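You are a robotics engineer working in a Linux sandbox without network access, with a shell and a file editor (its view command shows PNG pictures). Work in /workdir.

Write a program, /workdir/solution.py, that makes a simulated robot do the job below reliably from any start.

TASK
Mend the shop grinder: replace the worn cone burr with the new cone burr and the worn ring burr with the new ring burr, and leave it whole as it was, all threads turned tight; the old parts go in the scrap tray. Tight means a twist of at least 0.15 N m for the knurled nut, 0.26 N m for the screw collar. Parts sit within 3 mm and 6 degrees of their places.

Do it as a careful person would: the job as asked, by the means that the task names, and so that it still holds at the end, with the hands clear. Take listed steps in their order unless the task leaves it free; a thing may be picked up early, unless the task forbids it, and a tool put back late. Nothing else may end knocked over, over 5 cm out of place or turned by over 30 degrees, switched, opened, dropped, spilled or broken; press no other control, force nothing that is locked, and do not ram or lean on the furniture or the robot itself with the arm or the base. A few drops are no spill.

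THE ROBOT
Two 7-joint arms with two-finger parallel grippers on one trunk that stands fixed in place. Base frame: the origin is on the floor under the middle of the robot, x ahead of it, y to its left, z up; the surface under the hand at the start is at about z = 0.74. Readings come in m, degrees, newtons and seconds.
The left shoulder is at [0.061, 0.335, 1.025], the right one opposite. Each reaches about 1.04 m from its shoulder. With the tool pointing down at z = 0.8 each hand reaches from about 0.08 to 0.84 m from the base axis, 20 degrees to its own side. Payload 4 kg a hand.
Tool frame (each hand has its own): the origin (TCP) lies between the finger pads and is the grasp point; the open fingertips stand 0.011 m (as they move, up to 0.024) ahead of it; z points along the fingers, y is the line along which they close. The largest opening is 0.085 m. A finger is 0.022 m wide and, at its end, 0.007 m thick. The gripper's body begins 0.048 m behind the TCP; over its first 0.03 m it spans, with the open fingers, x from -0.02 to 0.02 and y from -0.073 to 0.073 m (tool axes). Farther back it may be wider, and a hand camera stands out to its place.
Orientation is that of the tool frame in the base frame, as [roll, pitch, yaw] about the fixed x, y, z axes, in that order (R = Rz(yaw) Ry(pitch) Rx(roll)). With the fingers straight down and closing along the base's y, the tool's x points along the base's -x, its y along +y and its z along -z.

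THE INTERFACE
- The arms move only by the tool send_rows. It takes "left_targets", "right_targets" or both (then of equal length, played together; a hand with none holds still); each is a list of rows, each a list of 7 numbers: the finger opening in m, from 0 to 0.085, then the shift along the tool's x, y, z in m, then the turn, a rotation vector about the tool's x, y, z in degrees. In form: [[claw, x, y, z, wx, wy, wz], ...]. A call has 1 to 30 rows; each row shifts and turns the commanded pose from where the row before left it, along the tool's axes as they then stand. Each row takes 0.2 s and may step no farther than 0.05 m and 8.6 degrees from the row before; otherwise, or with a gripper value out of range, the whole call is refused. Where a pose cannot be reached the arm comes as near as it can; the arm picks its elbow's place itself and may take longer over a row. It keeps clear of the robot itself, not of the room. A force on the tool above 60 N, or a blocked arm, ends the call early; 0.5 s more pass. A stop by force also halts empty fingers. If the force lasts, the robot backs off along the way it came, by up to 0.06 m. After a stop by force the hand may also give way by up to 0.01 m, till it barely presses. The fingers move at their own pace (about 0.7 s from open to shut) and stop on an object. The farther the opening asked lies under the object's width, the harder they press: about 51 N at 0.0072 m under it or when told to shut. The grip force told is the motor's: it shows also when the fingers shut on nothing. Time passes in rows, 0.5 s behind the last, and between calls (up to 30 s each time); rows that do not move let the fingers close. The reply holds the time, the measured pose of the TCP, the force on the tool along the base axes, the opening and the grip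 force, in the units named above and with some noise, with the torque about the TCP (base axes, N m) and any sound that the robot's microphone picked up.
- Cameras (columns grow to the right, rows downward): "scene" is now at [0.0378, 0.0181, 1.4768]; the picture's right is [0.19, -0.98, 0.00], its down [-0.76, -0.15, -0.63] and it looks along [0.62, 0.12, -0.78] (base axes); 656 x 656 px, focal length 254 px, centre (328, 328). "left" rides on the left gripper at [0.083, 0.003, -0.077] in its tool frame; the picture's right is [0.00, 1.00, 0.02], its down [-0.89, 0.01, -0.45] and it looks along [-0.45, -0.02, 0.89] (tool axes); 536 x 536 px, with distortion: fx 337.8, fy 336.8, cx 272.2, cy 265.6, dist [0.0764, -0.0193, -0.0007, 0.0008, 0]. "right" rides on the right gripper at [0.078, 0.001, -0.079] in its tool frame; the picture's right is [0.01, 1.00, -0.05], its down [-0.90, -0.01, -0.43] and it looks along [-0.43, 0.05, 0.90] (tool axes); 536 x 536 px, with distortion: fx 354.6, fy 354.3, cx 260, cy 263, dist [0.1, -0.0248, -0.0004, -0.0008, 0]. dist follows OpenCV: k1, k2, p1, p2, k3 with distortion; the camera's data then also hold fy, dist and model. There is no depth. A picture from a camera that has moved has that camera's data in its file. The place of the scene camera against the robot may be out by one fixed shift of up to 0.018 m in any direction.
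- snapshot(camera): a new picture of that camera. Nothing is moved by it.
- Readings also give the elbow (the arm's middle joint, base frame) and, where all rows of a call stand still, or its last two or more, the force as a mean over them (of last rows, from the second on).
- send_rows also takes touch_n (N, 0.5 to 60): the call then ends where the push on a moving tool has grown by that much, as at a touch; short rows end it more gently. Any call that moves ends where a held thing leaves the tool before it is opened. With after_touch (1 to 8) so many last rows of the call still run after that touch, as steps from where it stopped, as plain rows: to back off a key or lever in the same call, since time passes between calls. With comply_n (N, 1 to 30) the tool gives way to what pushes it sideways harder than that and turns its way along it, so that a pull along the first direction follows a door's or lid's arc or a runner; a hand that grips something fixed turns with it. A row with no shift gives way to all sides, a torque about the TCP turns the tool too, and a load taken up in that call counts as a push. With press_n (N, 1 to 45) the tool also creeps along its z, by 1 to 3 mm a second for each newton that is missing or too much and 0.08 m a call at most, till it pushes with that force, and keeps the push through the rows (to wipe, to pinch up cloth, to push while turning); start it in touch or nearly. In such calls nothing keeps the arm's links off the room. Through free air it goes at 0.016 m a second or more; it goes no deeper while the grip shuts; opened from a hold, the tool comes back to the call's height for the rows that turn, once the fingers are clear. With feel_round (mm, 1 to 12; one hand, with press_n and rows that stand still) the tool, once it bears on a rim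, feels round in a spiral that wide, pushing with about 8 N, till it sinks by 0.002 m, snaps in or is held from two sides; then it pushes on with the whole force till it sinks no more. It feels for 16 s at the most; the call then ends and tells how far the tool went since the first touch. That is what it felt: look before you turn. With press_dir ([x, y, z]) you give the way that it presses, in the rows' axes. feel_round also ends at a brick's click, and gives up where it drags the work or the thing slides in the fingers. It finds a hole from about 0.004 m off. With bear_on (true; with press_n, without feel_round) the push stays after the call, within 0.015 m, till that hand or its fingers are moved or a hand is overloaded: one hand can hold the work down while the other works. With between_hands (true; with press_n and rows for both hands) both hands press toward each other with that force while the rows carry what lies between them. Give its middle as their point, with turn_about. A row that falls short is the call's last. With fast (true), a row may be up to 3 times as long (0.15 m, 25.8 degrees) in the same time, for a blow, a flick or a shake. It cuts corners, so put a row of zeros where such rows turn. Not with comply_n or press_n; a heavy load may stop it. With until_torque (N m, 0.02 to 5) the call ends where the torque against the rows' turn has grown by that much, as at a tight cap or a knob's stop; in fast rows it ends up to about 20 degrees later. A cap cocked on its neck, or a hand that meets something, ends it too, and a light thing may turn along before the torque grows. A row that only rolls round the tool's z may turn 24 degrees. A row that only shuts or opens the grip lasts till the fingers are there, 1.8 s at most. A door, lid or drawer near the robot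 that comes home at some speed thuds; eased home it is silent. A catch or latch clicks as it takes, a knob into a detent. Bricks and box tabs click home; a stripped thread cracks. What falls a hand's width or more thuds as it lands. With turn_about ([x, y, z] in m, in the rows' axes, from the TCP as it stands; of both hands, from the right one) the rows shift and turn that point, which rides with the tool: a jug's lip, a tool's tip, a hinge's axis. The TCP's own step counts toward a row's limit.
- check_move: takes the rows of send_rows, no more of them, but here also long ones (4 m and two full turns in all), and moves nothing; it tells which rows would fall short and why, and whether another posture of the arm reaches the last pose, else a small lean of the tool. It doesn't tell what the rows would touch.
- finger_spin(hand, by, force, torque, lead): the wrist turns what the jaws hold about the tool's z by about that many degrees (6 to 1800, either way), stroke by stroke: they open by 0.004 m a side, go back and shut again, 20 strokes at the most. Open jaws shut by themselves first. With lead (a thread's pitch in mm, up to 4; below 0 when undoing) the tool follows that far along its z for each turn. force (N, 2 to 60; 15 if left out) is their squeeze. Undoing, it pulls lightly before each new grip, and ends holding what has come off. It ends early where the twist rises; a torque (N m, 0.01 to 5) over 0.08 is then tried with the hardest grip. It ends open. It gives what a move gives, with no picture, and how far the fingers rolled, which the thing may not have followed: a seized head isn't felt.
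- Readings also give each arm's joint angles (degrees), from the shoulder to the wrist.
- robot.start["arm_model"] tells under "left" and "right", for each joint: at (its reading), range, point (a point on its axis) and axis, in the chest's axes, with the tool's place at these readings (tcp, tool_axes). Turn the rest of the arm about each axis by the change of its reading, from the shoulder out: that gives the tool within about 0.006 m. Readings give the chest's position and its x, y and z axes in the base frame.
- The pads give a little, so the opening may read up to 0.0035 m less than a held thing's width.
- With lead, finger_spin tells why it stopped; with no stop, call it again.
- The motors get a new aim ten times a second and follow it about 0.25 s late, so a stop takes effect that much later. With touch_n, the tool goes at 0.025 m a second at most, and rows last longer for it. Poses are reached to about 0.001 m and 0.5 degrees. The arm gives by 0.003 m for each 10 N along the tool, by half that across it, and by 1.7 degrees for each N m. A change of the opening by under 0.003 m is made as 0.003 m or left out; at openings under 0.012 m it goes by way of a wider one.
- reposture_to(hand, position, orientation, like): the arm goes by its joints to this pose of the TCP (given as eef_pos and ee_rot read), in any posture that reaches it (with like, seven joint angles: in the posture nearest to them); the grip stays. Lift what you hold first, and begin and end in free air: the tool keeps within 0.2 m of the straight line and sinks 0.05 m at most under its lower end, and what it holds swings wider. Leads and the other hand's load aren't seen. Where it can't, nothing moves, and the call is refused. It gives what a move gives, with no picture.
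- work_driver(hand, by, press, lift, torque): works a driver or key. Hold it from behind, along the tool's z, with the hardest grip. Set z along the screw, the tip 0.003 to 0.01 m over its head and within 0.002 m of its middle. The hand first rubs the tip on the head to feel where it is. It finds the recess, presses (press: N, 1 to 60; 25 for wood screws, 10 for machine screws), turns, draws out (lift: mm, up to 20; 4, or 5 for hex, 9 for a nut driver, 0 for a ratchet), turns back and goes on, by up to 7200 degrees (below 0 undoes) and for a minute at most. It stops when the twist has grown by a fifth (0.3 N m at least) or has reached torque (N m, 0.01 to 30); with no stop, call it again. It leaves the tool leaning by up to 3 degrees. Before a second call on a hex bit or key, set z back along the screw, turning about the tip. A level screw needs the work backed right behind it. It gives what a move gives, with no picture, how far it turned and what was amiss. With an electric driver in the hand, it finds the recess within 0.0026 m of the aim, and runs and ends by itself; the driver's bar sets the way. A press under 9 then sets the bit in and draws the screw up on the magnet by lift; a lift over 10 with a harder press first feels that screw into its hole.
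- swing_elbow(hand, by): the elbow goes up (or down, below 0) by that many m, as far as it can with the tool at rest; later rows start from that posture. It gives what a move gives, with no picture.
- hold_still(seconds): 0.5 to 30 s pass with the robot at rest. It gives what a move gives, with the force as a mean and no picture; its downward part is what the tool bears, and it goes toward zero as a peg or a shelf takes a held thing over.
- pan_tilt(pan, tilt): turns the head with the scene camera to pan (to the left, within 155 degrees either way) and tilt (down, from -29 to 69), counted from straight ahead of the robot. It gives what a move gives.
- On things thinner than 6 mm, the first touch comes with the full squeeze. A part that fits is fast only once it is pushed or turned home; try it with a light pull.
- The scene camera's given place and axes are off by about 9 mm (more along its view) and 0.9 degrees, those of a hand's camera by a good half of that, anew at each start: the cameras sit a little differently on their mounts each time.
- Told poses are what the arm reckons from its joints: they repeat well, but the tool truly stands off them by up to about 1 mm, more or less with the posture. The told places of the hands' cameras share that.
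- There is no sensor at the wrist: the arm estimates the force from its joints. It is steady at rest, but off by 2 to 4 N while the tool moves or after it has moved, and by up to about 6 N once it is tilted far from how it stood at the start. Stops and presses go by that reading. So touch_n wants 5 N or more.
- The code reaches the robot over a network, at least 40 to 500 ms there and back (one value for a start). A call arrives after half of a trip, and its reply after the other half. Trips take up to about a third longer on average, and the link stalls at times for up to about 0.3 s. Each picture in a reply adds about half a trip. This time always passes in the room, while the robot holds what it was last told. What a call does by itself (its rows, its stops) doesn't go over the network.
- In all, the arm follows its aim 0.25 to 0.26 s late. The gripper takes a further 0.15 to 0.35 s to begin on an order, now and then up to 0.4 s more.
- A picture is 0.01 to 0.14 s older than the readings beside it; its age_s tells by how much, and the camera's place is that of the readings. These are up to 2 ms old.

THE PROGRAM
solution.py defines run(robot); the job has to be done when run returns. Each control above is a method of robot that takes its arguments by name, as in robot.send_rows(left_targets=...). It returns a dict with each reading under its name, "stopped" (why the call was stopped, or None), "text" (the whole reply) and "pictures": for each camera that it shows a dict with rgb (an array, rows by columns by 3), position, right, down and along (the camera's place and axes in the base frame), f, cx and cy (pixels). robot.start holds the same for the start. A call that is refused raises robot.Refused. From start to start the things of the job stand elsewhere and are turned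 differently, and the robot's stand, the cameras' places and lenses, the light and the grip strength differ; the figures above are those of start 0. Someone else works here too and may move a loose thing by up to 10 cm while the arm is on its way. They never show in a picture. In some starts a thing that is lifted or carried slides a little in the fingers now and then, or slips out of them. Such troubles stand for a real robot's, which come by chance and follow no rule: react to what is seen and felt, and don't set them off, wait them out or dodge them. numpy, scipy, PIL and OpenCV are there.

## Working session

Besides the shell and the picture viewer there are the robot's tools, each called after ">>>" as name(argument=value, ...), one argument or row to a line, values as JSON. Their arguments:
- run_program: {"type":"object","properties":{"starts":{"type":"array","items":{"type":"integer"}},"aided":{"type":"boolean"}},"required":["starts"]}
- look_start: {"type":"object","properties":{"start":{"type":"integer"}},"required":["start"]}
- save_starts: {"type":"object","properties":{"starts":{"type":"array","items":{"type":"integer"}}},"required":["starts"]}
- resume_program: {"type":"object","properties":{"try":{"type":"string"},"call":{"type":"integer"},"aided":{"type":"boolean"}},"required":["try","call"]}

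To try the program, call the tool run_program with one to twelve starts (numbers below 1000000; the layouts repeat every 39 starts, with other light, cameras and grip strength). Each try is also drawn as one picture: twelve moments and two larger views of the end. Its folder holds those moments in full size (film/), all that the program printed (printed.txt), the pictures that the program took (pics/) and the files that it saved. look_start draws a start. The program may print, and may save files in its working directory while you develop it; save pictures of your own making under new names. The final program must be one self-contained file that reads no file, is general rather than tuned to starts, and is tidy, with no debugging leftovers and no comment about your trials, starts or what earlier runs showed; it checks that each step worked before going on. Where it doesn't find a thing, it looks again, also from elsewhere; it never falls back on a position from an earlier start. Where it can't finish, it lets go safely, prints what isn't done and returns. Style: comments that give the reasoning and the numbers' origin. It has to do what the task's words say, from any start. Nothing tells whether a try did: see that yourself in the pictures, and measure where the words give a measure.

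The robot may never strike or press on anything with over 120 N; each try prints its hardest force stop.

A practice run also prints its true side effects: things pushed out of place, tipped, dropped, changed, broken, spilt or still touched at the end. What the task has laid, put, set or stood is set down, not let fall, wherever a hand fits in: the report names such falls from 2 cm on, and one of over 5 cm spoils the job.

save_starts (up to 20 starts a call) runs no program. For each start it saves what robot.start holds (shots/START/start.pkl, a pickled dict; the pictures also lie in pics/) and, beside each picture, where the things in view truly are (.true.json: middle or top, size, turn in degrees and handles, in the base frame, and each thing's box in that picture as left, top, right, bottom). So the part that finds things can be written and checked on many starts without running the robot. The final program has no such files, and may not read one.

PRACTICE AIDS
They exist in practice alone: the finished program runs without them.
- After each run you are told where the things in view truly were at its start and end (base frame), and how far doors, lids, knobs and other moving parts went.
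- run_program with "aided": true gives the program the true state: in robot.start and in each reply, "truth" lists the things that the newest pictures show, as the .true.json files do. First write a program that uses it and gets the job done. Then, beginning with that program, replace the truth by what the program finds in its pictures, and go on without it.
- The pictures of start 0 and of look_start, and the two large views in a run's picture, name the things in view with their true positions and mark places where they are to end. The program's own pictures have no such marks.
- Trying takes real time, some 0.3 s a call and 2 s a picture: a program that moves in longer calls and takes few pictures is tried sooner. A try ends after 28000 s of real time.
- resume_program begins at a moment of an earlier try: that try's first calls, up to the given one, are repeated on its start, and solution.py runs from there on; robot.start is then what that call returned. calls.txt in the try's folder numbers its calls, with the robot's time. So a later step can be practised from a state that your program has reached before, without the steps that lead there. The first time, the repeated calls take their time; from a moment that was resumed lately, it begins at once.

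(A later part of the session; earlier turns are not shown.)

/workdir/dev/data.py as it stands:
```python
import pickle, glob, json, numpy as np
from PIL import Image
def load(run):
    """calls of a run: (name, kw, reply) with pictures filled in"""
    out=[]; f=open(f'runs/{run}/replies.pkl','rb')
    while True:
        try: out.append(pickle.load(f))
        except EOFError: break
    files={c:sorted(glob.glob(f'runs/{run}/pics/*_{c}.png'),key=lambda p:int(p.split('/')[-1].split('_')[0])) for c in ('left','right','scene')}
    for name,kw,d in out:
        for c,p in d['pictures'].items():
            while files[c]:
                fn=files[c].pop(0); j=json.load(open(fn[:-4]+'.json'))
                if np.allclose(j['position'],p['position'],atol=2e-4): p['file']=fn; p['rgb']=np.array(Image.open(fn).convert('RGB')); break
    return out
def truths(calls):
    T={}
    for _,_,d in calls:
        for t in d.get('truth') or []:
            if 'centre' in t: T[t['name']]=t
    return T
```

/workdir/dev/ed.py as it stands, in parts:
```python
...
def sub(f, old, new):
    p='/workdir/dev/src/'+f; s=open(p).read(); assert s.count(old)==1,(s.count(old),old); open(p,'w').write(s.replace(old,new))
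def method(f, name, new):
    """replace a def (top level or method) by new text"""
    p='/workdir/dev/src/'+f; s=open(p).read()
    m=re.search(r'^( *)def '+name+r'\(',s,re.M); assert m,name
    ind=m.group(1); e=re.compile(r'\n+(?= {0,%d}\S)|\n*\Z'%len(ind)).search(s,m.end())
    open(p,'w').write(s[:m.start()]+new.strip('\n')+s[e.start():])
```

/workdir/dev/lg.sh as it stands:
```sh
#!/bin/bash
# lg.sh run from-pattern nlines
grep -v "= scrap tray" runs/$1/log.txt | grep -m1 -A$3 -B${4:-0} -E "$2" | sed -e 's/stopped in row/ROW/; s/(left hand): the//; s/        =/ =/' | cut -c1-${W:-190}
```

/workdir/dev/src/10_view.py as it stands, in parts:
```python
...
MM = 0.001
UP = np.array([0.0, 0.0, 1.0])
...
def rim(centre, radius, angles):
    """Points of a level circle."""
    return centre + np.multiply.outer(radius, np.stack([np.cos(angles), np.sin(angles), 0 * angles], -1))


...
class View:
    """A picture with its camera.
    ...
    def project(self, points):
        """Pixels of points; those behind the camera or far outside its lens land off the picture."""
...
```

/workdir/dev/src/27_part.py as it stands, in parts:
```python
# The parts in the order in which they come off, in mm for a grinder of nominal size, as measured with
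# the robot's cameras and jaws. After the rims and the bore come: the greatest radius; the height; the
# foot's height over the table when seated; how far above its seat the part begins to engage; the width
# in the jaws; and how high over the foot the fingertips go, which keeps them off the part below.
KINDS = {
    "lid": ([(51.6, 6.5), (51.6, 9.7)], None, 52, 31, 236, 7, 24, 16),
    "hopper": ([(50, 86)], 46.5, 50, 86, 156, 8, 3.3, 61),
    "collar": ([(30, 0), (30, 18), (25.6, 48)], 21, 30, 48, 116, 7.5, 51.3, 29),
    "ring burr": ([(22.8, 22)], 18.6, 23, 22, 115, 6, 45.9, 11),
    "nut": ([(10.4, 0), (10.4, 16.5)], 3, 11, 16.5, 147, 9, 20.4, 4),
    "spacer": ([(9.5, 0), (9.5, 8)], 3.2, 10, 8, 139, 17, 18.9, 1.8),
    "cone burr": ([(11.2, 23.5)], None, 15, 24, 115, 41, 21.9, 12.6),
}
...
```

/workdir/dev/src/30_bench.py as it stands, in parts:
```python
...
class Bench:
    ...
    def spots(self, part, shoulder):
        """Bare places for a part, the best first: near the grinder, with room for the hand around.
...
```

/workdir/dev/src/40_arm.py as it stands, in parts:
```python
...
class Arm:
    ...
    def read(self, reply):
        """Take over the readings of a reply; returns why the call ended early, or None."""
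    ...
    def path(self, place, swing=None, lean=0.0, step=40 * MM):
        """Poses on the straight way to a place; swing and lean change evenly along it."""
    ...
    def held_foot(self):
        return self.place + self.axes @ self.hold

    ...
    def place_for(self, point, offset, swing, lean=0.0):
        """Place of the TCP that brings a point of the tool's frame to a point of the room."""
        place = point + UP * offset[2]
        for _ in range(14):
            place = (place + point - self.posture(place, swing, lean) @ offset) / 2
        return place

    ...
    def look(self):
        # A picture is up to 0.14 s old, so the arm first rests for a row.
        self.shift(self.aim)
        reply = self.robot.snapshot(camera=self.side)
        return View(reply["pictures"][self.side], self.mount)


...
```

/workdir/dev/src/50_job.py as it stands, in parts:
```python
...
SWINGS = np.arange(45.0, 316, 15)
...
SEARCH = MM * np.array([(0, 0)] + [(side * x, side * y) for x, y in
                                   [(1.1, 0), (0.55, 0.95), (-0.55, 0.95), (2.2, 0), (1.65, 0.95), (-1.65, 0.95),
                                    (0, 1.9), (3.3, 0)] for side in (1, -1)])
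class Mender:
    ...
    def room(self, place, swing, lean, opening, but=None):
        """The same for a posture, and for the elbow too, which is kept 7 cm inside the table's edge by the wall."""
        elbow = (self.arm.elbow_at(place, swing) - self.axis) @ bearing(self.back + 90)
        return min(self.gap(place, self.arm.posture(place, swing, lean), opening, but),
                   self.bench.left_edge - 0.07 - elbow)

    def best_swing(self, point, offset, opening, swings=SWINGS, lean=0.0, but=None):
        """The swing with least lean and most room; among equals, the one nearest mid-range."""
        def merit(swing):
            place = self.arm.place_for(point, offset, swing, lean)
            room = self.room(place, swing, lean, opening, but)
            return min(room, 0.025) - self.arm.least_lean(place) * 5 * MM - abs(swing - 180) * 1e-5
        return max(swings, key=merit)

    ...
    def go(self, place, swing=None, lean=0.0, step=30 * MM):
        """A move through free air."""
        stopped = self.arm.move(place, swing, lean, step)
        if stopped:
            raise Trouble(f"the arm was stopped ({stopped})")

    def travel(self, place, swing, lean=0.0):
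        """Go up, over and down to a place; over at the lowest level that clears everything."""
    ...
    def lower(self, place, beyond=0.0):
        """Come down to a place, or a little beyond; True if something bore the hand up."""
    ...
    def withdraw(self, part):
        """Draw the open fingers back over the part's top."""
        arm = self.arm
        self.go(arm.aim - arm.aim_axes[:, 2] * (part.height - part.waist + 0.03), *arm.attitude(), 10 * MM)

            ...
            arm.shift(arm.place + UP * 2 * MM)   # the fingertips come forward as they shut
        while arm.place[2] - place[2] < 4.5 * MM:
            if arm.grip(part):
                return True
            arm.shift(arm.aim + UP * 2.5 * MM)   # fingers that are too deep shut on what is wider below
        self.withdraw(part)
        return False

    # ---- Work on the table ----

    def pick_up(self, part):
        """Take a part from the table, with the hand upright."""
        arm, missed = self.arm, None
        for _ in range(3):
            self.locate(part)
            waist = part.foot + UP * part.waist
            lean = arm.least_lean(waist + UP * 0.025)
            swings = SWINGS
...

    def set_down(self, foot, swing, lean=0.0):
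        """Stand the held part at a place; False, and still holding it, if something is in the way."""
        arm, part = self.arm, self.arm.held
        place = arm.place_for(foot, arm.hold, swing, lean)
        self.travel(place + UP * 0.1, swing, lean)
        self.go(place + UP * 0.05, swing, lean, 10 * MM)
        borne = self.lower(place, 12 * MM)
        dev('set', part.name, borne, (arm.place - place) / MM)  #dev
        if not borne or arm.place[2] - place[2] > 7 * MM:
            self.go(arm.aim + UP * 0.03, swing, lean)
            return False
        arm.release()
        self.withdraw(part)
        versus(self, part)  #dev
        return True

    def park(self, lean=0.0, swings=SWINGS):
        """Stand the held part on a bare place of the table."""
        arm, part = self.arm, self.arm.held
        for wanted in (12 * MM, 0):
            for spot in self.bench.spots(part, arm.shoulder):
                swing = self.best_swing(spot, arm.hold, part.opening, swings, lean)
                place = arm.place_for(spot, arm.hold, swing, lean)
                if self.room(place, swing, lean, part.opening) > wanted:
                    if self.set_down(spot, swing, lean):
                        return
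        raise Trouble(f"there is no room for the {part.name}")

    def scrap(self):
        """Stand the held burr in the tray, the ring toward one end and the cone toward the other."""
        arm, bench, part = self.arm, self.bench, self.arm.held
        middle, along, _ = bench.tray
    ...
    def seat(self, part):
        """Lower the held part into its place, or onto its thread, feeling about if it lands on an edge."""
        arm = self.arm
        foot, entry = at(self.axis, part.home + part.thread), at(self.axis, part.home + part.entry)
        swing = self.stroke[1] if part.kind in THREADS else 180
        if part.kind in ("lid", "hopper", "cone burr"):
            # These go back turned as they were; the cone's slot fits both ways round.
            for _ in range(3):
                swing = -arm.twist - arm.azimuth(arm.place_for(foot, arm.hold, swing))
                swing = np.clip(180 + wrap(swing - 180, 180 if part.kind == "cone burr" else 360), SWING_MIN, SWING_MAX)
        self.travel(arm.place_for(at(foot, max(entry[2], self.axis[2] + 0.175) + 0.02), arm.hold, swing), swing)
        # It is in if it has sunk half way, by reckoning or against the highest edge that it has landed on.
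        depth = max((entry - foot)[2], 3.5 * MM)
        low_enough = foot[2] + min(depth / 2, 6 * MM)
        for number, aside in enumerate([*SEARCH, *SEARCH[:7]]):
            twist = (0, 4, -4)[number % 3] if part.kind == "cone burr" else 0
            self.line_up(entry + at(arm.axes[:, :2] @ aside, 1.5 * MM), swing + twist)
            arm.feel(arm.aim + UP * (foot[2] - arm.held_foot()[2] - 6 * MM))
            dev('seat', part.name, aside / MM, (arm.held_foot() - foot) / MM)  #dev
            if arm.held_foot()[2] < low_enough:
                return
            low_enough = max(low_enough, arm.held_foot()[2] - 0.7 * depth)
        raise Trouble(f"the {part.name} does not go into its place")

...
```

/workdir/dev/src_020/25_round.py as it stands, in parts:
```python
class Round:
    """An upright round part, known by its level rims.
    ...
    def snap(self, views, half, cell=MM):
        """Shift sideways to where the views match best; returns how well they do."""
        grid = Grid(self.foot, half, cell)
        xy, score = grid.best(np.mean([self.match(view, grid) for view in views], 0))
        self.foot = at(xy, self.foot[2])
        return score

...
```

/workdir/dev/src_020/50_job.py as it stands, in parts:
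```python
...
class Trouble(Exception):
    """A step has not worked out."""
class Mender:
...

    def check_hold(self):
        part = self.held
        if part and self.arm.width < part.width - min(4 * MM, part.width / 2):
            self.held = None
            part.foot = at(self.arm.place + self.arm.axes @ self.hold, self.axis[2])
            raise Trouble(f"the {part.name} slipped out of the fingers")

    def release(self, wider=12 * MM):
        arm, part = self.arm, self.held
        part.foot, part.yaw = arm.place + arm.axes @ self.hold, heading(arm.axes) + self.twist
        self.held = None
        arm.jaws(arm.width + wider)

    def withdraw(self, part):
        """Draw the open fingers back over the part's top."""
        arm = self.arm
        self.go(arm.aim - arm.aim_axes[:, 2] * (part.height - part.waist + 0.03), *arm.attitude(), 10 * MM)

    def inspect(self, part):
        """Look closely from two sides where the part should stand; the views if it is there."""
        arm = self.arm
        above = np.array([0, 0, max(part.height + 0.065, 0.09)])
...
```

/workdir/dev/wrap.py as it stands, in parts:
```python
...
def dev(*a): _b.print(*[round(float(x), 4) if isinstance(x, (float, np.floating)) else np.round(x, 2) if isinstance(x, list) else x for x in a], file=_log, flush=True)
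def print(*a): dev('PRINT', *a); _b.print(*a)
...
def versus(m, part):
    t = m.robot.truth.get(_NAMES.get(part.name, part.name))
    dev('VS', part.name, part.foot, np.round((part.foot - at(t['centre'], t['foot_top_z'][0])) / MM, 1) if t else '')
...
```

```bash
cd /workdir && cat dev/src/30_bench.py; cat dev/wrap.py; cat dev/inject.py; cat dev/build.sh; cat dev/ed.py; cat dev/t_hand.py
```

```text
TALLEST = 0.3   # over the table: the grinder, the leaflets and bottles all end below this


def disc(size):
    return cv2.getStructuringElement(cv2.MORPH_ELLIPSE, (size, size))


def bare_ground(view, axis):
    """Masks of the pixels that show the bare table, and the table or its mat; `axis` is the grinder's foot."""
    light = view.tone.mean(-1)
    tint = cv2.GaussianBlur(view.tone - light[..., None], (0, 0), 1.8)
    slope = cv2.GaussianBlur(np.hypot(*np.gradient(cv2.GaussianBlur(light, (0, 0), 0.8))), (0, 0), 1.0)
    rays = view.rays(np.dstack(np.indices(light.shape)[::-1]))

    def from_axis(height):
        return np.linalg.norm((view.hit(rays, axis[2] + height) - axis)[:, :2], axis=1).reshape(light.shape)

    # The lid is as grey and even as the table. The table is what is so all around the grinder,
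    # and lighter than the fingers.
    slope[from_axis(0.255) < 0.065] = 1
    near = (from_axis(0) < 0.26) & (slope < 0.02) & (np.linalg.norm(tint, axis=-1) < 0.3)
    if near.sum() < 3000:
        return np.zeros((2, *light.shape), bool)
    near &= light > np.percentile(light[near], 80) - 0.4
    tint, light = tint - np.median(tint[near], 0), light - np.median(light[near])
    even = (slope < np.clip(3.2 * np.median(slope[near]), 0.011, 0.022)) & (light < 0.3)
    grey = even & (light > -0.5) & (np.linalg.norm(tint, axis=-1) < 0.09)
    green = even & (light > -0.95) & (np.linalg.norm(tint - [-0.05, 0.065, -0.015], axis=-1) < 0.06)

    # Of a glass little shows but the thin dark line of its rim, so all below such a line is left out.
    lines = (cv2.morphologyEx(light, cv2.MORPH_BLACKHAT, disc(7)) > 0.25) & (cv2.dilate(np.uint8(grey), disc(13)) > 0)
    lines = rays[wide_patches(lines, 60).ravel()]
    glass = np.zeros(light.shape, np.uint8)
    for top in view.hit(lines, axis[2] + 0.1):
        ends = view.project([top, at(top, axis[2])]).astype(int)
        cv2.line(glass, ends[0].tolist(), ends[1].tolist(), 1)

    table, mat = (cv2.morphologyEx(np.uint8(mask > glass), cv2.MORPH_OPEN, disc(11)) for mask in (grey, green))
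    table = ndimage.binary_propagation(near & wide_patches(table, 9000), mask=table)
    return table, table | wide_patches(mat, 2500)


def wide_patches(mask, area):
    labels, _ = ndimage.label(mask, np.ones((3, 3)))
    return (labels > 0) & (np.bincount(labels.ravel()) > area)[labels]


def carve(views, grid, axis):
    """Greatest height that things can have over each cell: wherever a view sees the ground, its ray is free."""
    heights = np.full(grid.shape, TALLEST)
    on_table = np.zeros(grid.shape, bool)
    for view in views:
        table, ground = np.uint8(bare_ground(view, axis))
        on_table |= np.logical_and(*view.sample(table, grid.points(axis[2])))
        for level in np.arange(0, TALLEST, 0.01):
            free = np.logical_and(*view.sample(ground, grid.points(axis[2] + level)))
            heights[free] = np.minimum(heights[free], level)
    return heights, on_table


class Bench:
    """What stands on the table: a map of heights for all that stays put, and the parts as cylinders."""

    def __init__(self, views, axis, back, tray, parts):
        self.axis, self.parts = axis, parts
        self.grid = Grid(axis + [0.02, -0.05, 0], [0.38, 0.48], 4 * MM)
        self.heights, self.bare = carve(views, self.grid, axis)
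        ahead, aside = self.offsets(axis, back)
        # Beyond the table stand walls, except in front of it.
        self.left_edge = np.percentile(aside[self.bare], 99.8)
        self.heights[ahead < np.percentile(ahead[self.bare], 1) + 0.015] = 0
        # Carving overrates the things that are known better: the burrs, the tray, and the grinder's
        # plate with its tabs, its spout, body and shaft.
        for part in parts:
            self.heights[self.grid.distances(part.foot) < part.radius + 0.014] = 0
        self.heights[self.under(tray, 0.014)] = 0
        self.heights[(np.abs(ahead + 0.02) < 0.1) & (np.abs(aside) < 0.095)] = 0
        self.heights[(np.abs(ahead + 0.02) < 0.085) & (np.abs(aside) < 0.07)] = 0.012
        self.heights[(np.abs(ahead + 0.05) < 0.055) & (np.abs(aside) < 0.016)] = 0.115
        self.heights[self.grid.distances(axis) < 0.058] = 0.125
        self.heights[self.grid.distances(axis) < 0.008] = 0.172
        self.set_tray(tray)

    def offsets(self, middle, direction):
        return np.moveaxis((self.grid.points(0) - middle) @ np.transpose([direction, np.cross(UP, direction)]), -1, 0)

    def under(self, tray, margin=0.0):
        middle, direction, (length, width) = tray
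        along, across = np.abs(self.offsets(middle, direction))
        return (along < length + margin) & (across < width + margin)

    def in_tray(self, part):
        return self.under(self.tray, -part.radius / 2)[self.grid.index(part.foot)]

    def set_tray(self, tray):
        self.tray = tray
        heights = np.where(self.under(tray) & ~self.under(tray, -5 * MM), TRAY_HEIGHT, self.heights)
        levels = np.arange(0, TALLEST + 0.1, self.grid.cell)
        self.room = ndimage.distance_transform_edt(heights[..., None] <= levels, self.grid.cell)

    def gap(self, balls, but=None):
        """Least distance from some balls (x, y, z, radius) to anything on the table but one part."""
        points = balls[:, :3]
        levels = np.clip(np.round((points[:, 2] - self.axis[2]) / self.grid.cell), 0, self.room.shape[2] - 1)
        gaps = self.room[(*self.grid.index(points), levels.astype(int))]
        for part in self.parts:
            if part is not but:
                off = points - part.foot
                beyond = [np.hypot(off[:, 0], off[:, 1]) - part.radius, off[:, 2] - part.height]
                gaps = np.minimum(gaps, np.hypot(*np.maximum(beyond, 0)))
        return (gaps - balls[:, 3]).min()

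    def spots(self, part, shoulder):
        """Bare places for a part, the best first: near the grinder, with room for the hand around.

        An upright hand gets 0.69 m from the shoulder; nearer than 0.38 m the elbow starts to wander.
        """
        bare = self.bare & ~self.under(self.tray)
        slack = [ndimage.distance_transform_edt(bare, self.grid.cell) - part.radius - 0.02,
                 self.room[..., int(0.1 / self.grid.cell)] - 0.09,
                 2 * (0.685 - self.grid.distances(shoulder)), (self.grid.distances(shoulder) - 0.38) / 4]
        for other in self.parts:
            if other is not part:
                between = self.grid.distances(other.foot) - part.radius - other.radius
                slack += [between - 0.03, (between - 0.025 - 0.6 * max(part.height, other.height)) / 3]
        score = 20 * np.minimum(np.min(slack, 0), 0) - self.grid.distances(self.axis)
        for _ in range(30):
            xy, _ = self.grid.best(score)
            score[self.grid.distances(xy) < 0.02] = -np.inf
            yield at(xy, self.axis[2])


# ---- development wrapper ----
import pickle as _pickle, builtins as _b, traceback as _tb, time as _time
_log = open('log.txt', 'w')
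def dev(*a): _b.print(*[round(float(x), 4) if isinstance(x, (float, np.floating)) else np.round(x, 2) if isinstance(x, list) else x for x in a], file=_log, flush=True)
def print(*a): dev('PRINT', *a); _b.print(*a)
class _Proxy:
    def __init__(s, r):
        s.r = r; s.start = r.start; s.Refused = r.Refused; s.n = 0; s.last = {}; s.truth = {}
        s.f = open('replies.pkl', 'wb'); s.keep('start', {}, r.start)
    def keep(s, name, kw, d):
        e = dict(d); e['pictures'] = {c: {k: v for k, v in p.items() if k != 'rgb'} for c, p in (d.get('pictures') or {}).items()}
        _pickle.dump((name, kw, e), s.f); s.f.flush()
        o = {k: v for k, v in kw.items() if 'targets' not in k}
        rows = kw.get('left_targets')
        if 'left_eef_pos' in d and name != 'snapshot':
            extra = [l for l in d['text'].split('\n') if l and not l.startswith(('left_', 'right_', 'chest', 'head', 'clock', 'left joints allow', 'right joints allow', 'stops so far')) and l != d.get('stopped')]
            dev(f"  {s.n} {name[:4]} n={len(rows) if rows else ''} c={round(rows[0][0]*1000,1) if rows else ''} {o or ''} t={d['clock']} p={d['left_eef_pos']} r={d['left_ee_rot']} w={d['left_gripper_width']} g={d['left_grip_force']} F={d['left_contact_force']} T={d['left_wrist_torque']} q3={d['left_joint angles'][2]} {(d.get('stopped') or '')[:70]} {extra or ''}".replace(', ', ' '))
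        else: dev(f"  {s.n} {name} {o}")
        for t in d.get('truth') or []:
            if 'centre' not in t: continue
            s.truth[t['name']] = t
            line = f"{t['name']} {t.get('centre', t.get('top'))} yaw {t['yaw']} tilt {t.get('tilt')} {t.get('foot_top_z')}"
            if s.last.get(t['name']) != line: dev('        =', line)
            s.last[t['name']] = line
    def __getattr__(s, name):
        def call(**kw):
            d = getattr(s.r, name)(**kw); s.n += 1; s.keep(name, kw, d); return d
        return call
_run = run
def run(robot):
    t = _time.time()
    try: _run(_Proxy(robot))
    except Exception: dev(_tb.format_exc()); raise
    finally: dev('real', _time.strftime('%H:%M:%S', _time.gmtime(t)), round(_time.time() - t), 'cpu', round(_time.process_time()))
np.set_printoptions(precision=4, suppress=True, linewidth=200)
_NAMES = {'lid': 'hopper lid', 'hopper': 'bean hopper', 'collar': 'screw collar', 'nut': 'knurled nut', 'spacer': 'spacer ring'}
def versus(m, part):
    t = m.robot.truth.get(_NAMES.get(part.name, part.name))
    dev('VS', part.name, part.foot, np.round((part.foot - at(t['centre'], t['foot_top_z'][0])) / MM, 1) if t else '')
def dump(name, *a): _pickle.dump(a, open(name + '.pkl', 'wb'))


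# ---- dev: let go of things on purpose, to exercise the recovery code ----
_plain = _Proxy.__getattr__
def _getattr(s, name):
    call = _plain(s, name)
    if name != 'send_rows': return call
    def send(**kw):
        import sys
        rows = kw.get('left_targets'); arm = sys._getframe(1).f_locals.get('self')
        st = s.__dict__.setdefault('inj', {'rng': np.random.default_rng(int(abs(s.start['left_eef_pos'][0]) * 1e5) + SEED), 'done': set()})
        part = getattr(arm, 'held', None)
        if rows and part and len(kw) == 1 and len(rows) >= 3 and np.linalg.norm(rows[0][1:4]) > 0.004:
            fr = sys._getframe(1)
            while fr and fr.f_code.co_name != 'carry': fr = fr.f_back
            key = (part.name, fr and fr.f_locals['deliver'].__name__)
            length = len(rows) * np.linalg.norm(rows[0][1:4])
            if key not in st['done'] and st['rng'].random() < RATE * (0.04 + length):
                st['done'].add(key); k = int(st['rng'].integers(0, len(rows) - 1))
                dev('INJECT', key, 'row', k, 'of', len(rows), np.round(rows[0][1:4], 3))
                call(left_targets=[[part.width + 0.008 if i >= k else r[0], *r[1:]] for i, r in enumerate(rows[:k + 3])])
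                d = call(left_targets=[[rows[0][0], 0, 0, 0, 0, 0, 0]])
                d['stopped'] = 'injected'
                return d
        return call(**kw)
    return send
_Proxy.__getattr__ = _getattr
RATE, SEED = 1.0, 0
#!/bin/bash
# dev/build.sh [final]
cd /workdir
if [ "$1" = final ]; then cat dev/src/*.py | grep -v '#dev$' > solution.py; else cat dev/src/*.py dev/wrap.py $1 > solution.py; fi
python -m py_compile solution.py && wc -l solution.py; rm -rf __pycache__
import re
def sub(f, old, new):
    p='/workdir/dev/src/'+f; s=open(p).read(); assert s.count(old)==1,(s.count(old),old); open(p,'w').write(s.replace(old,new))
def method(f, name, new):
    """replace a def (top level or method) by new text"""
    p='/workdir/dev/src/'+f; s=open(p).read()
    m=re.search(r'^( *)def '+name+r'\(',s,re.M); assert m,name
    ind=m.group(1); e=re.compile(r'\n+(?= {0,%d}\S)|\n*\Z'%len(ind)).search(s,m.end())
    open(p,'w').write(s[:m.start()]+new.strip('\n')+s[e.start():])
import sys,re; sys.path.insert(0,'dev')
from data import *
import glob,collections
for f in sorted(glob.glob('dev/src/*.py')): exec(open(f).read())
def dev(*a): pass
out=collections.defaultdict(list)
def cases():
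    import os
    if os.path.exists('/tmp/hand.pkl'): return pickle.load(open('/tmp/hand.pkl','rb'))
    L=[]
    for run in ['019_start0','020_start14','020_start25','020_start28','020_start29','020_start31','020_start34','020_start38']:
        C=load(run); _,_,_,mount,sc=pickle.load(open(f'runs/{run}/bench.pkl','rb'))
        for l in open(f'runs/{run}/log.txt'):
            m=re.match(r' +(\d+) snapshot',l)
            if m: i=int(m.group(1))
            m=re.match(r'INHAND (?:new |worn )?([a-z ]+) [\d.]+ .*hold \[(.*)\]',l)
            if m: L.append((run,m.group(1),np.array(m.group(2).split(),float)*MM,C[i][2]['pictures']['left'],C[i-1][2]['left_eef_pos'],C[i-1][2]['left_ee_rot'],mount,sc/1.004))
    pickle.dump(L,open('/tmp/hand.pkl','wb')); return L
for run,kind,hold,pic,p,r,mount,sc in cases():
    v=View(pic,mount); A=Rotation.from_euler('xyz',r,degrees=True).as_matrix(); foot=p+A@hold
    dz=np.arange(-13,13.1,0.5); S=np.array([Round(*KINDS[kind][:2],foot-UP*d*MM,sc).snap([v],0.5*MM,0.5*MM) for d in dz])
    k=S.argmax(); out[kind].append((dz[k],S[k],S[np.abs(dz-dz[k])>2.5].max()))
for k,v in out.items():
    v=np.array(v); print(k,' '.join(f'{x:g}' for x in v[:,0]),'| score',np.percentile(v[:,1],[0,50]).round(2),'margin',np.percentile(v[:,1]-v[:,2],[0,10,50]).round(2))
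```

```bash
cd /workdir && ls /tmp/hand.pkl && cat > /tmp/t1.py <<'E'
import sys,re; sys.path.insert(0,'dev')
from data import *
import glob
for f in sorted(glob.glob('dev/src/*.py')): exec(open(f).read())
L=pickle.load(open('/tmp/hand.pkl','rb'))
ims=[]
for run,kind,hold,pic,p,r,mount,sc in L:
    if kind!='hopper': continue
    v=View(pic,mount); A=Rotation.from_euler('xyz',r,degrees=True).as_matrix(); foot=p+A@hold
    im=np.array(pic['rgb']).copy()
    for rad,h in [(50,86),(46.5,86),(27,73)]:
        for q in v.project(rim(foot+UP*h*MM*sc,rad*MM*sc,np.arange(72)*np.pi/36)): cv2.circle(im,tuple(int(x) for x in q),1,(255,0,0),-1)
    ims.append(im)
print(len(ims))
ims=ims[::2][:6]
cv2.imwrite('/tmp/m.png',np.vstack([np.hstack(ims[:3]),np.hstack(ims[3:6])])[...,::-1])
E
python /tmp/t1.py; grep -h "^seat hopper" runs/02[02]_*/log.txt | head -40
```

```text
/tmp/hand.pkl
22
seat hopper [0. 0. 0.] [-0.0078  0.1751 -0.2081]
seat hopper [0. 0. 0.] [-0.124   0.6377  0.3882]
seat hopper [0. 0. 0.] [ 0.0556  0.3648 -0.3992]
seat hopper [0. 0. 0.] [-0.8026  0.4111  0.2832]
seat hopper [0. 0. 0.] [-0.055   0.2874  0.1776]
seat hopper [0. 0. 0.] [-0.0646 -0.3357  0.1577]
seat hopper [0. 0.] [0.5978 0.0853 0.1538]
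seat hopper [0. 0.] [-0.0667  0.2147 -0.0165]
seat hopper [0. 0.] [ 0.2242  0.2856 -0.1478]
seat hopper [0. 0.] [ 0.1096 -0.1729 -0.0402]
seat hopper [0. 0.] [0.1839 0.0434 1.9317]
seat hopper [0. 0.] [ 0.28    0.2515 -0.0707]
seat hopper [0. 0.] [ 0.3462  0.3258 -0.3055]
```

View /tmp/m.png

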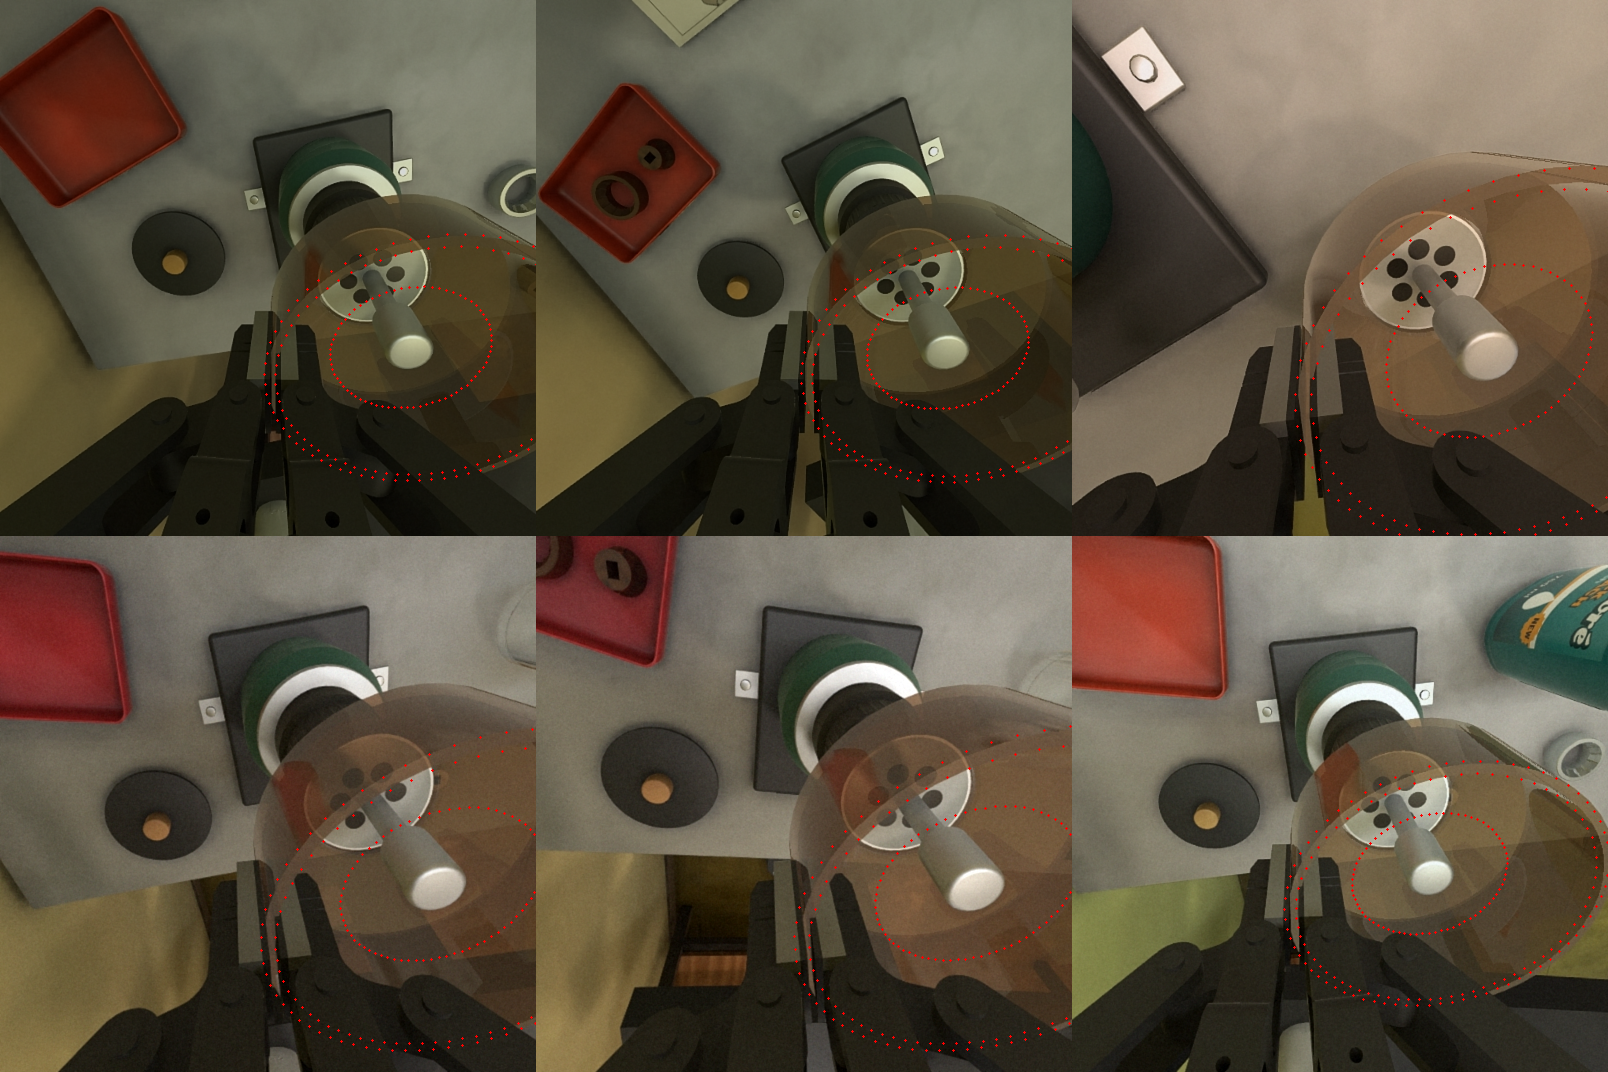

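```bash
cd /workdir && cat > /tmp/t2.py <<'E'
import sys,re; sys.path.insert(0,'dev')
from data import *
import glob
for f in sorted(glob.glob('dev/src/*.py')): exec(open(f).read())
L=[l for l in pickle.load(open('/tmp/hand.pkl','rb')) if l[1]=='hopper']
for rims,half in [([(7,72)],1),([(7,72)],2),([(6,73)],1),([(8,72)],1),([(50,86)],2),([(50,86)],3)]:
    out=[]
    for run,kind,hold,pic,p,r,mount,sc in L:
        v=View(pic,mount); A=Rotation.from_euler('xyz',r,degrees=True).as_matrix(); foot=p+A@hold
        dz=np.arange(-10,10.1,1); G=[Round(rims,46.5 if rims[0][0]==50 else None,foot-UP*d*MM,sc) for d in dz]; S=np.array([g.snap([v],half*MM,0.5*MM) for g in G])
        k=S.argmax(); out.append((dz[k],S[k],S[np.abs(dz-dz[k])>2.5].max(),*((G[k].foot-foot)@A/MM)[:2]))
    v=np.array(out); print(rims,half,' '.join(f'{x:g}' for x in v[:,0]),'| score',np.percentile(v[:,1],[0,50]).round(2),'margin',np.percentile(v[:,1]-v[:,2],[0,10,50]).round(2), v[:,3:].mean(0).round(1))
E
python /tmp/t2.py; W=200 dev/lg.sh 022_start12 "^set hopper" 0 | head -20;  W=200 dev/lg.sh 022_start28 "^set \|^seat\|PRINT" 0 | head -70
```

```text
[(7, 72)] 1 -2 -2 -1 0 -1 -1 -1 0 0 2 -1 -2 -3 -1 -1 0 -2 -1 -1 -1 -3 -1 | score [0.59 0.69] margin [0.09 0.13 0.27] [0.5 0.2]
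[(7, 72)] 2 -3 -3 -2 -2 -2 -3 0 0 -2 1 -2 -2 -4 -1 -2 0 -3 -2 -2 0 -4 -1 | score [0.59 0.73] margin [0.03 0.04 0.1 ] [ 1.2 -0.1]
[(6, 73)] 1 1 2 2 3 -2 3 3 2 3 1 2 -1 1 1 -1 3 2 2 -1 2 0 -1 | score [0.33 0.43] margin [0.   0.02 0.07] [0.8 0.4]
[(8, 72)] 1 0 0 1 1 0 0 2 1 0 3 0 1 -1 0 1 1 0 1 1 0 0 0 | score [0.57 0.74] margin [0.17 0.21 0.36] [-0.4  0.6]
[(50, 86)] 2 1 -1 0 5 -1 -1 3 0 -1 2 -1 0 -1 -6 -5 5 0 -2 2 1 1 1 | score [0.15 0.17] margin [0.   0.   0.02] [-0.3  0.4]
[(50, 86)] 3 1 -1 0 5 -1 -1 3 0 -1 -2 -1 0 -1 2 -5 5 0 -2 2 1 1 1 | score [0.15 0.17] margin [0.   0.   0.01] [-0.4  0.4]
set hopper True [0.0552 0.1599 8.9834]
```

```bash
cd /workdir && cat dev/lg.sh; grep -hE "^(set |seat|PRINT|carry)" runs/022_start12/log.txt | cut -c1-150 | head -40;  grep -hE "^(set |seat|PRINT)" runs/022_start28/log.txt | cut -c1-150| head -70; grep -hE "^(set |seat|PRINT)" runs/022_start31/log.txt | cut -c1-150| head -70
```

```text
#!/bin/bash
# lg.sh run from-pattern nlines
grep -v "= scrap tray" runs/$1/log.txt | grep -m1 -A$3 -B${4:-0} -E "$2" | sed -e 's/stopped in row/ROW/; s/(left hand): the//; s/        =/ =/' | cut -c1-${W:-190}
carry lid 0 elbow -0.0237
set lid True [ 1.3797 -0.7826 -0.3655]
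carry hopper 0 elbow -0.0176
set hopper True [0.0552 0.1599 8.9834]
set hopper True [0.2153 0.0647 9.1834]
set hopper True [0.0535 0.151  9.1834]
set hopper True [-0.4965 -0.2627  9.1834]
set hopper True [0.0746 0.1802 9.0834]
set hopper True [ 0.2726 -0.3685  9.3834]
set hopper True [0.1653 0.     9.2834]
set hopper True [0.3043 0.2721 9.2834]
set hopper True [-0.4268  0.6766  9.1834]
set hopper True [-0.0585 -0.2908  9.3834]
set hopper True [-0.1448 -0.1401  8.8834]
set hopper True [-0.2847  0.1647 12.9834]
set hopper True [-0.5465 -0.349  13.1834]
set hopper True [-0.1096  0.2232 12.9834]
set hopper True [-0.5965  0.0373 13.1834]
set hopper True [ 0.1412  0.0956 13.1834]
set hopper True [-0.5373 -0.3606 19.2834]
set hopper True [-0.4254 -0.5198 19.0834]
set hopper True [-0.2781 -0.1579 20.2834]
set hopper True [-0.3146 -0.1556 20.6834]
set hopper True [ 0.657  -0.872  20.6834]
set hopper True [ 0.4587 -0.2723 20.2834]
set hopper True [ 0.7726 -0.7685 20.5834]
set hopper True [-0.0564 -0.5225 20.3834]
set hopper True [ 0.529  -0.2416 20.5834]
set hopper True [-0.5546 -1.5222 20.2834]
set hopper True [ 1.0653 -0.5    20.3834]
set hopper True [ 1.4043 -1.0279 20.2834]
set hopper True [-0.0268 -0.4234 20.2834]
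set hopper True [-1.1    -1.0074 20.4834]
set hopper True [-0.7313 -1.0277 20.2834]
set hopper True [ 0.9415 -0.7908 20.3834]
set hopper True [ 0.1243 -0.6787 20.1834]
set hopper True [ 0.5166 -0.3102 20.0834]
set hopper True [ 0.3449  0.2067 21.5834]
PRINT Beginning this step anew, as there is no room for the hopper.
set hopper True [ 0.6552 -0.9401 21.1834]
set lid True [ 0.5972 -0.5161  2.8434]
set hopper True [-0.0628 -0.5085  4.2416]
set collar True [ 0.2809 -0.2293 -1.8339]
set worn ring burr True [0.2498 0.1021 0.4126]
set nut True [ 0.7815  0.0917 -0.6826]
set spacer True [ 0.0927 -0.698  -2.0044]
set worn cone burr True [ 0.6201 -0.1106 -0.1841]
seat new cone burr [0. 0.] [ 0.3543 -0.0166  1.2574]
seat spacer [0. 0.] [ 0.3837 -0.4551  1.56  ]
seat nut [0. 0.] [-0.0585 -0.0522  0.9804]
set new ring burr True [0.2046 0.0039 3.1301]
seat new ring burr [0. 0.] [ 0.0569 -0.1746  0.8302]
seat collar [0. 0.] [-0.0654  0.1268  2.0595]
seat collar [1.1 0. ] [0.0494 0.0039 2.3598]
seat collar [-1.1  0. ] [-0.4975 -0.0228  2.7619]
seat collar [0.55 0.95] [-0.1497 -0.199   3.1627]
seat collar [-0.55 -0.95] [-0.0875 -0.0888  3.1592]
seat collar [-0.55  0.95] [-0.1108  0.0963  3.6591]
seat collar [ 0.55 -0.95] [-0.1642  0.0261  3.4595]
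seat collar [2.2 0. ] [0.0428 2.2627 5.8623]
seat collar [-2.2  0. ] [-0.0028 -1.8673  6.7608]
seat collar [1.65 0.95] [-1.5152  1.3954  5.9663]
seat collar [-1.65 -0.95] [-0.3349 -2.0199  8.3604]
seat collar [-1.65  0.95] [ 1.5651 -1.2199  8.6604]
seat collar [ 1.65 -0.95] [-0.7857  1.5108  5.0596]
seat hopper [0. 0.] [ 0.1096 -0.1729 -0.0402]
seat lid [0. 0.] [-1.5677  0.7406  0.8005]
set lid True [ 0.3431 -0.3077  0.2753]
set hopper True [0.8164 0.2244 0.5192]
set collar True [ 0.7892  0.0084 -0.9112]
set worn ring burr True [ 0.7958 -0.618  -0.487 ]
set nut True [ 0.624  -0.7054  0.1637]
set spacer True [-0.3295 -0.3675 -0.7714]
set worn cone burr True [-0.1996 -0.24   -0.3438]
set new cone burr True [ 0.1963 -0.4122  0.7179]
seat new cone burr [0. 0.] [0.1035 0.0607 0.6114]
seat spacer [0. 0.] [ 0.0233 -0.7065  1.1447]
seat nut [0. 0.] [ 0.4768 -0.3504 -0.2705]
seat new ring burr [0. 0.] [ 0.0967  0.2871 -0.0311]
seat collar [0. 0.] [ 0.2093 -0.8903  0.9835]
seat hopper [0. 0.] [0.1839 0.0434 1.9317]
seat lid [0. 0.] [-0.5509 -0.1764  0.0274]
```

```bash
cd /workdir && cp -r dev/src dev/src_022 && cat > /tmp/e1.py <<'E'
import sys; sys.path.insert(0,'dev')
from ed import *
sub('27_part.py','21, 30, 48, 116,','21, 30, 47, 116,')
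sub('27_part.py','3.2, 10, 8, 139,','3.2, 10, 7.1, 139,')
sub('27_part.py','None, 15, 24, 115,','None, 15, 23.3, 115,')
sub('27_part.py',"the greatest radius; the height; the\n# foot's height","the greatest radius; the height as\n# felt; the foot's height")
sub('50_job.py','''    # ---- Work on the table ----
''','''    def check_hold(self):
        """See whether the held part has slid down in the fingers, and allow for it. This is good to a millimetre."""
        arm, part = self.arm, self.arm.held
        view = arm.look()
        # From so near the clear hopper hardly shows, but the knob of the finger guard inside it does.
        rims = ([(8, 72)], None) if part.kind == "hopper" else KINDS[part.kind][:2]
        slides = np.arange(-3, 15, 0.5) * MM
        scores = [Round(*rims, arm.held_foot() - UP * slide, part.scale).snap([view], MM, 0.5 * MM) for slide in slides]
        slide = slides[np.argmax(scores)]
        dev('slide', part.name, slide / MM, max(scores))  #dev
        if max(scores) > 0.33 and slide > 1.75 * MM:
            arm.hold = arm.hold - slide * UP @ arm.axes

    def sunk_to(self, height):
        """Whether the foot of the held part is below a height; a part that has slid stops the hand early."""
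        if self.arm.held_foot()[2] > height:
            self.check_hold()
        return self.arm.held_foot()[2] <= height

    # ---- Work on the table ----
''')
method('50_job.py','set_down','''
    def set_down(self, foot, swing, lean=0.0, slack=7 * MM):
        """Stand the held part at a place; False, and still holding it, if something is in the way."""
        arm, part = self.arm, self.arm.held
        place = arm.place_for(foot, arm.hold, swing, lean)
        self.travel(place + UP * 0.1, swing, lean)
        self.go(place + UP * 0.05, swing, lean, 10 * MM)
        borne = self.lower(place, 12 * MM)
        dev('set', part.name, borne, (arm.place - place) / MM)  #dev
        if not (borne and self.sunk_to(foot[2] + slack)):
            self.go(arm.aim + UP * 0.03, swing, lean)
            return False
        arm.release()
        self.withdraw(part)
        versus(self, part)  #dev
        return True
''')
method('50_job.py','park','''
    def park(self, lean=0.0, swings=SWINGS):
        """Stand the held part on a bare place of the table."""
        arm, part = self.arm, self.arm.held
        slack = 7 * MM
        for wanted in (12 * MM, 0):
            for spot in self.bench.spots(part, arm.shoulder):
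                swing = self.best_swing(spot, arm.hold, part.opening, swings, lean)
                place = arm.place_for(spot, arm.hold, swing, lean)
                if self.room(place, swing, lean, part.opening) > wanted:
                    if self.set_down(spot, swing, lean, slack):
                        return
                    slack += 6 * MM   # if it is held up at one place after another, it hangs lower than was seen
        raise Trouble(f"there is no room for the {part.name}")
''')
sub('50_job.py','''        # It is in if it has sunk half way, by reckoning or against the highest edge that it has landed on.
        depth = max((entry - foot)[2], 3.5 * MM)
        low_enough = foot[2] + min(depth / 2, 6 * MM)
        for number, aside in enumerate([*SEARCH, *SEARCH[:7]]):''','''        # It is in once it is past half way; the cone may still land on the shaft's flats, 21 mm up.
        low_enough = foot[2] + np.clip((entry - foot)[2] / 2, 1.8 * MM, 10 * MM)
        for number, aside in enumerate(SEARCH):''')
sub('50_job.py','''            if arm.held_foot()[2] < low_enough:
                return
            low_enough = max(low_enough, arm.held_foot()[2] - 0.7 * depth)
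''','''            if self.sunk_to(low_enough):
                return
''')
E
python /tmp/e1.py; python dev/sum.py 022 | head -60
```

```text
022_start10 elbow -0.04 0.04 x2 ncon+0.8 spa+1.1 nut+0.2 nrin+0.4 col+1.5 hop+0.2 lid+0.4
022_start11 elbow -0.07 0.04 x3 ncon+0.8 spa+0.9 nut+0.0 nrin-0.0 col+1.4 hop-0.0 lid-0.1
022_start12 elbow -0.02 0.01 x1 
022_start13 elbow -0.03 0.03 x3 ncon+1.4 spa+1.1 nut+0.2 nrin+0.3 col+1.1 hop-0.1 lid+0.3
022_start28 elbow -0.03 0.02 x2 ncon+1.3 spa+1.6 nut+1.0 nrin+0.8 col+2.1 +2.4 +2.8 +3.2 +3.2 +3.7 +3.5 +5.9 +6.8 +6.0 +8.4 +8.7 +5.1 hop-0.0 lid+0.8
022_start31 elbow -0.03 0.02 x2 ncon+0.6 spa+1.1 nut-0.3 nrin-0.0 col+1.0 hop+1.9 lid+0.0
022_start4 elbow -0.05 0.02 x2 ncon+0.8 spa+0.9 nut+0.3 nrin+0.2 col+0.9 hop-0.1 lid+0.1
022_start5 elbow -0.08 0.02 x3 ncon+0.3 spa+0.4 nut-0.4 nrin+0.4 col+0.6 hop-0.3 lid-0.4
grip lid -0.4/-0.3/-0.1/-0.1/-0.1; hop -1.1/-0.86/-0.4/0.58/0.7; col -0.6/-0.4/0.3/0.6/0.7; wrin -1/-0.52/0/0.1/0.1; nut -1/-1/-0.8/-0.6/0.4; spa -1/-0.94/-0.5/0/0.5; wcon -0.5/-0.38/-0.1/0.18/0.3; ncon -0.5/-0.36/-0.05/0.36/0.5; nrin -0.5/-0.26/0/0.32/0.4
set lid -0.82/-0.7/0.037/1/2.8; hop 0.16/2.9/20/21/22; col -1.8/-1.7/-0.91/-0.62/-0.6; wrin -0.88/-0.65/-0.18/0.2/0.41; nut -0.68/-0.68/0.11/0.17/0.19; spa -2.1/-2/-1.2/-0.58/-0.5; wcon -1.2/-1.1/-0.27/-0.17/-0.16; nrin -0.091/0.23/1.5/2.8/3.1; ncon 0.72/0.72/0.72/0.72/0.72
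top lid -0.21/-0.17/0/0.15/0.18; col -1.1/-0.3/0/0.2/0.3; wrin -0.4/-0.088/0.16/0.33/0.34; nut -1.2/-0.66/0/0.2/0.2; spa -1.2/-0.79/-0.34/0.1/0.2; wcon -0.53/-0.34/-0.006/0.3/0.37; ncon -0.1/-0.1/0/0.14/0.2; nrin -0.2/-0.08/0/0.14/0.2
pick lid 12/12/13/58/62; hop 28/34/57/65/70; col 11/12/18/31/48; wrin 2/2/10/10/10; nut 5.3/7.1/14/28/33; spa 4.3/4.6/15/28/33; wcon 5.9/6/9.9/10/10; ncon 4.7/9.7/18/24/25; nrin 9.8/10/23/31/44
inspect hop 0.17/0.3/0.61/0.65/0.7; dz -1.4/-0.71/0.26/1/1.9; ncon 0.69/0.7/0.81/0.92/0.93; spa 0.69/0.7/0.75/0.77/0.79; nut 0.77/0.77/0.79/0.8/0.81; nrin 0.7/0.72/0.81/0.89/0.93; col 0.66/0.7/0.76/0.8/0.83; lid 0.75/0.76/0.8/0.82/0.83
lined  0.042/0.1/0.25/0.54/2.1
```

```bash
cd /workdir && sed -i 's/^RATE, SEED = .*/RATE, SEED = 0.6, 0/' dev/inject.py && dev/build.sh dev/inject.py
```

```text
1442 solution.py
```

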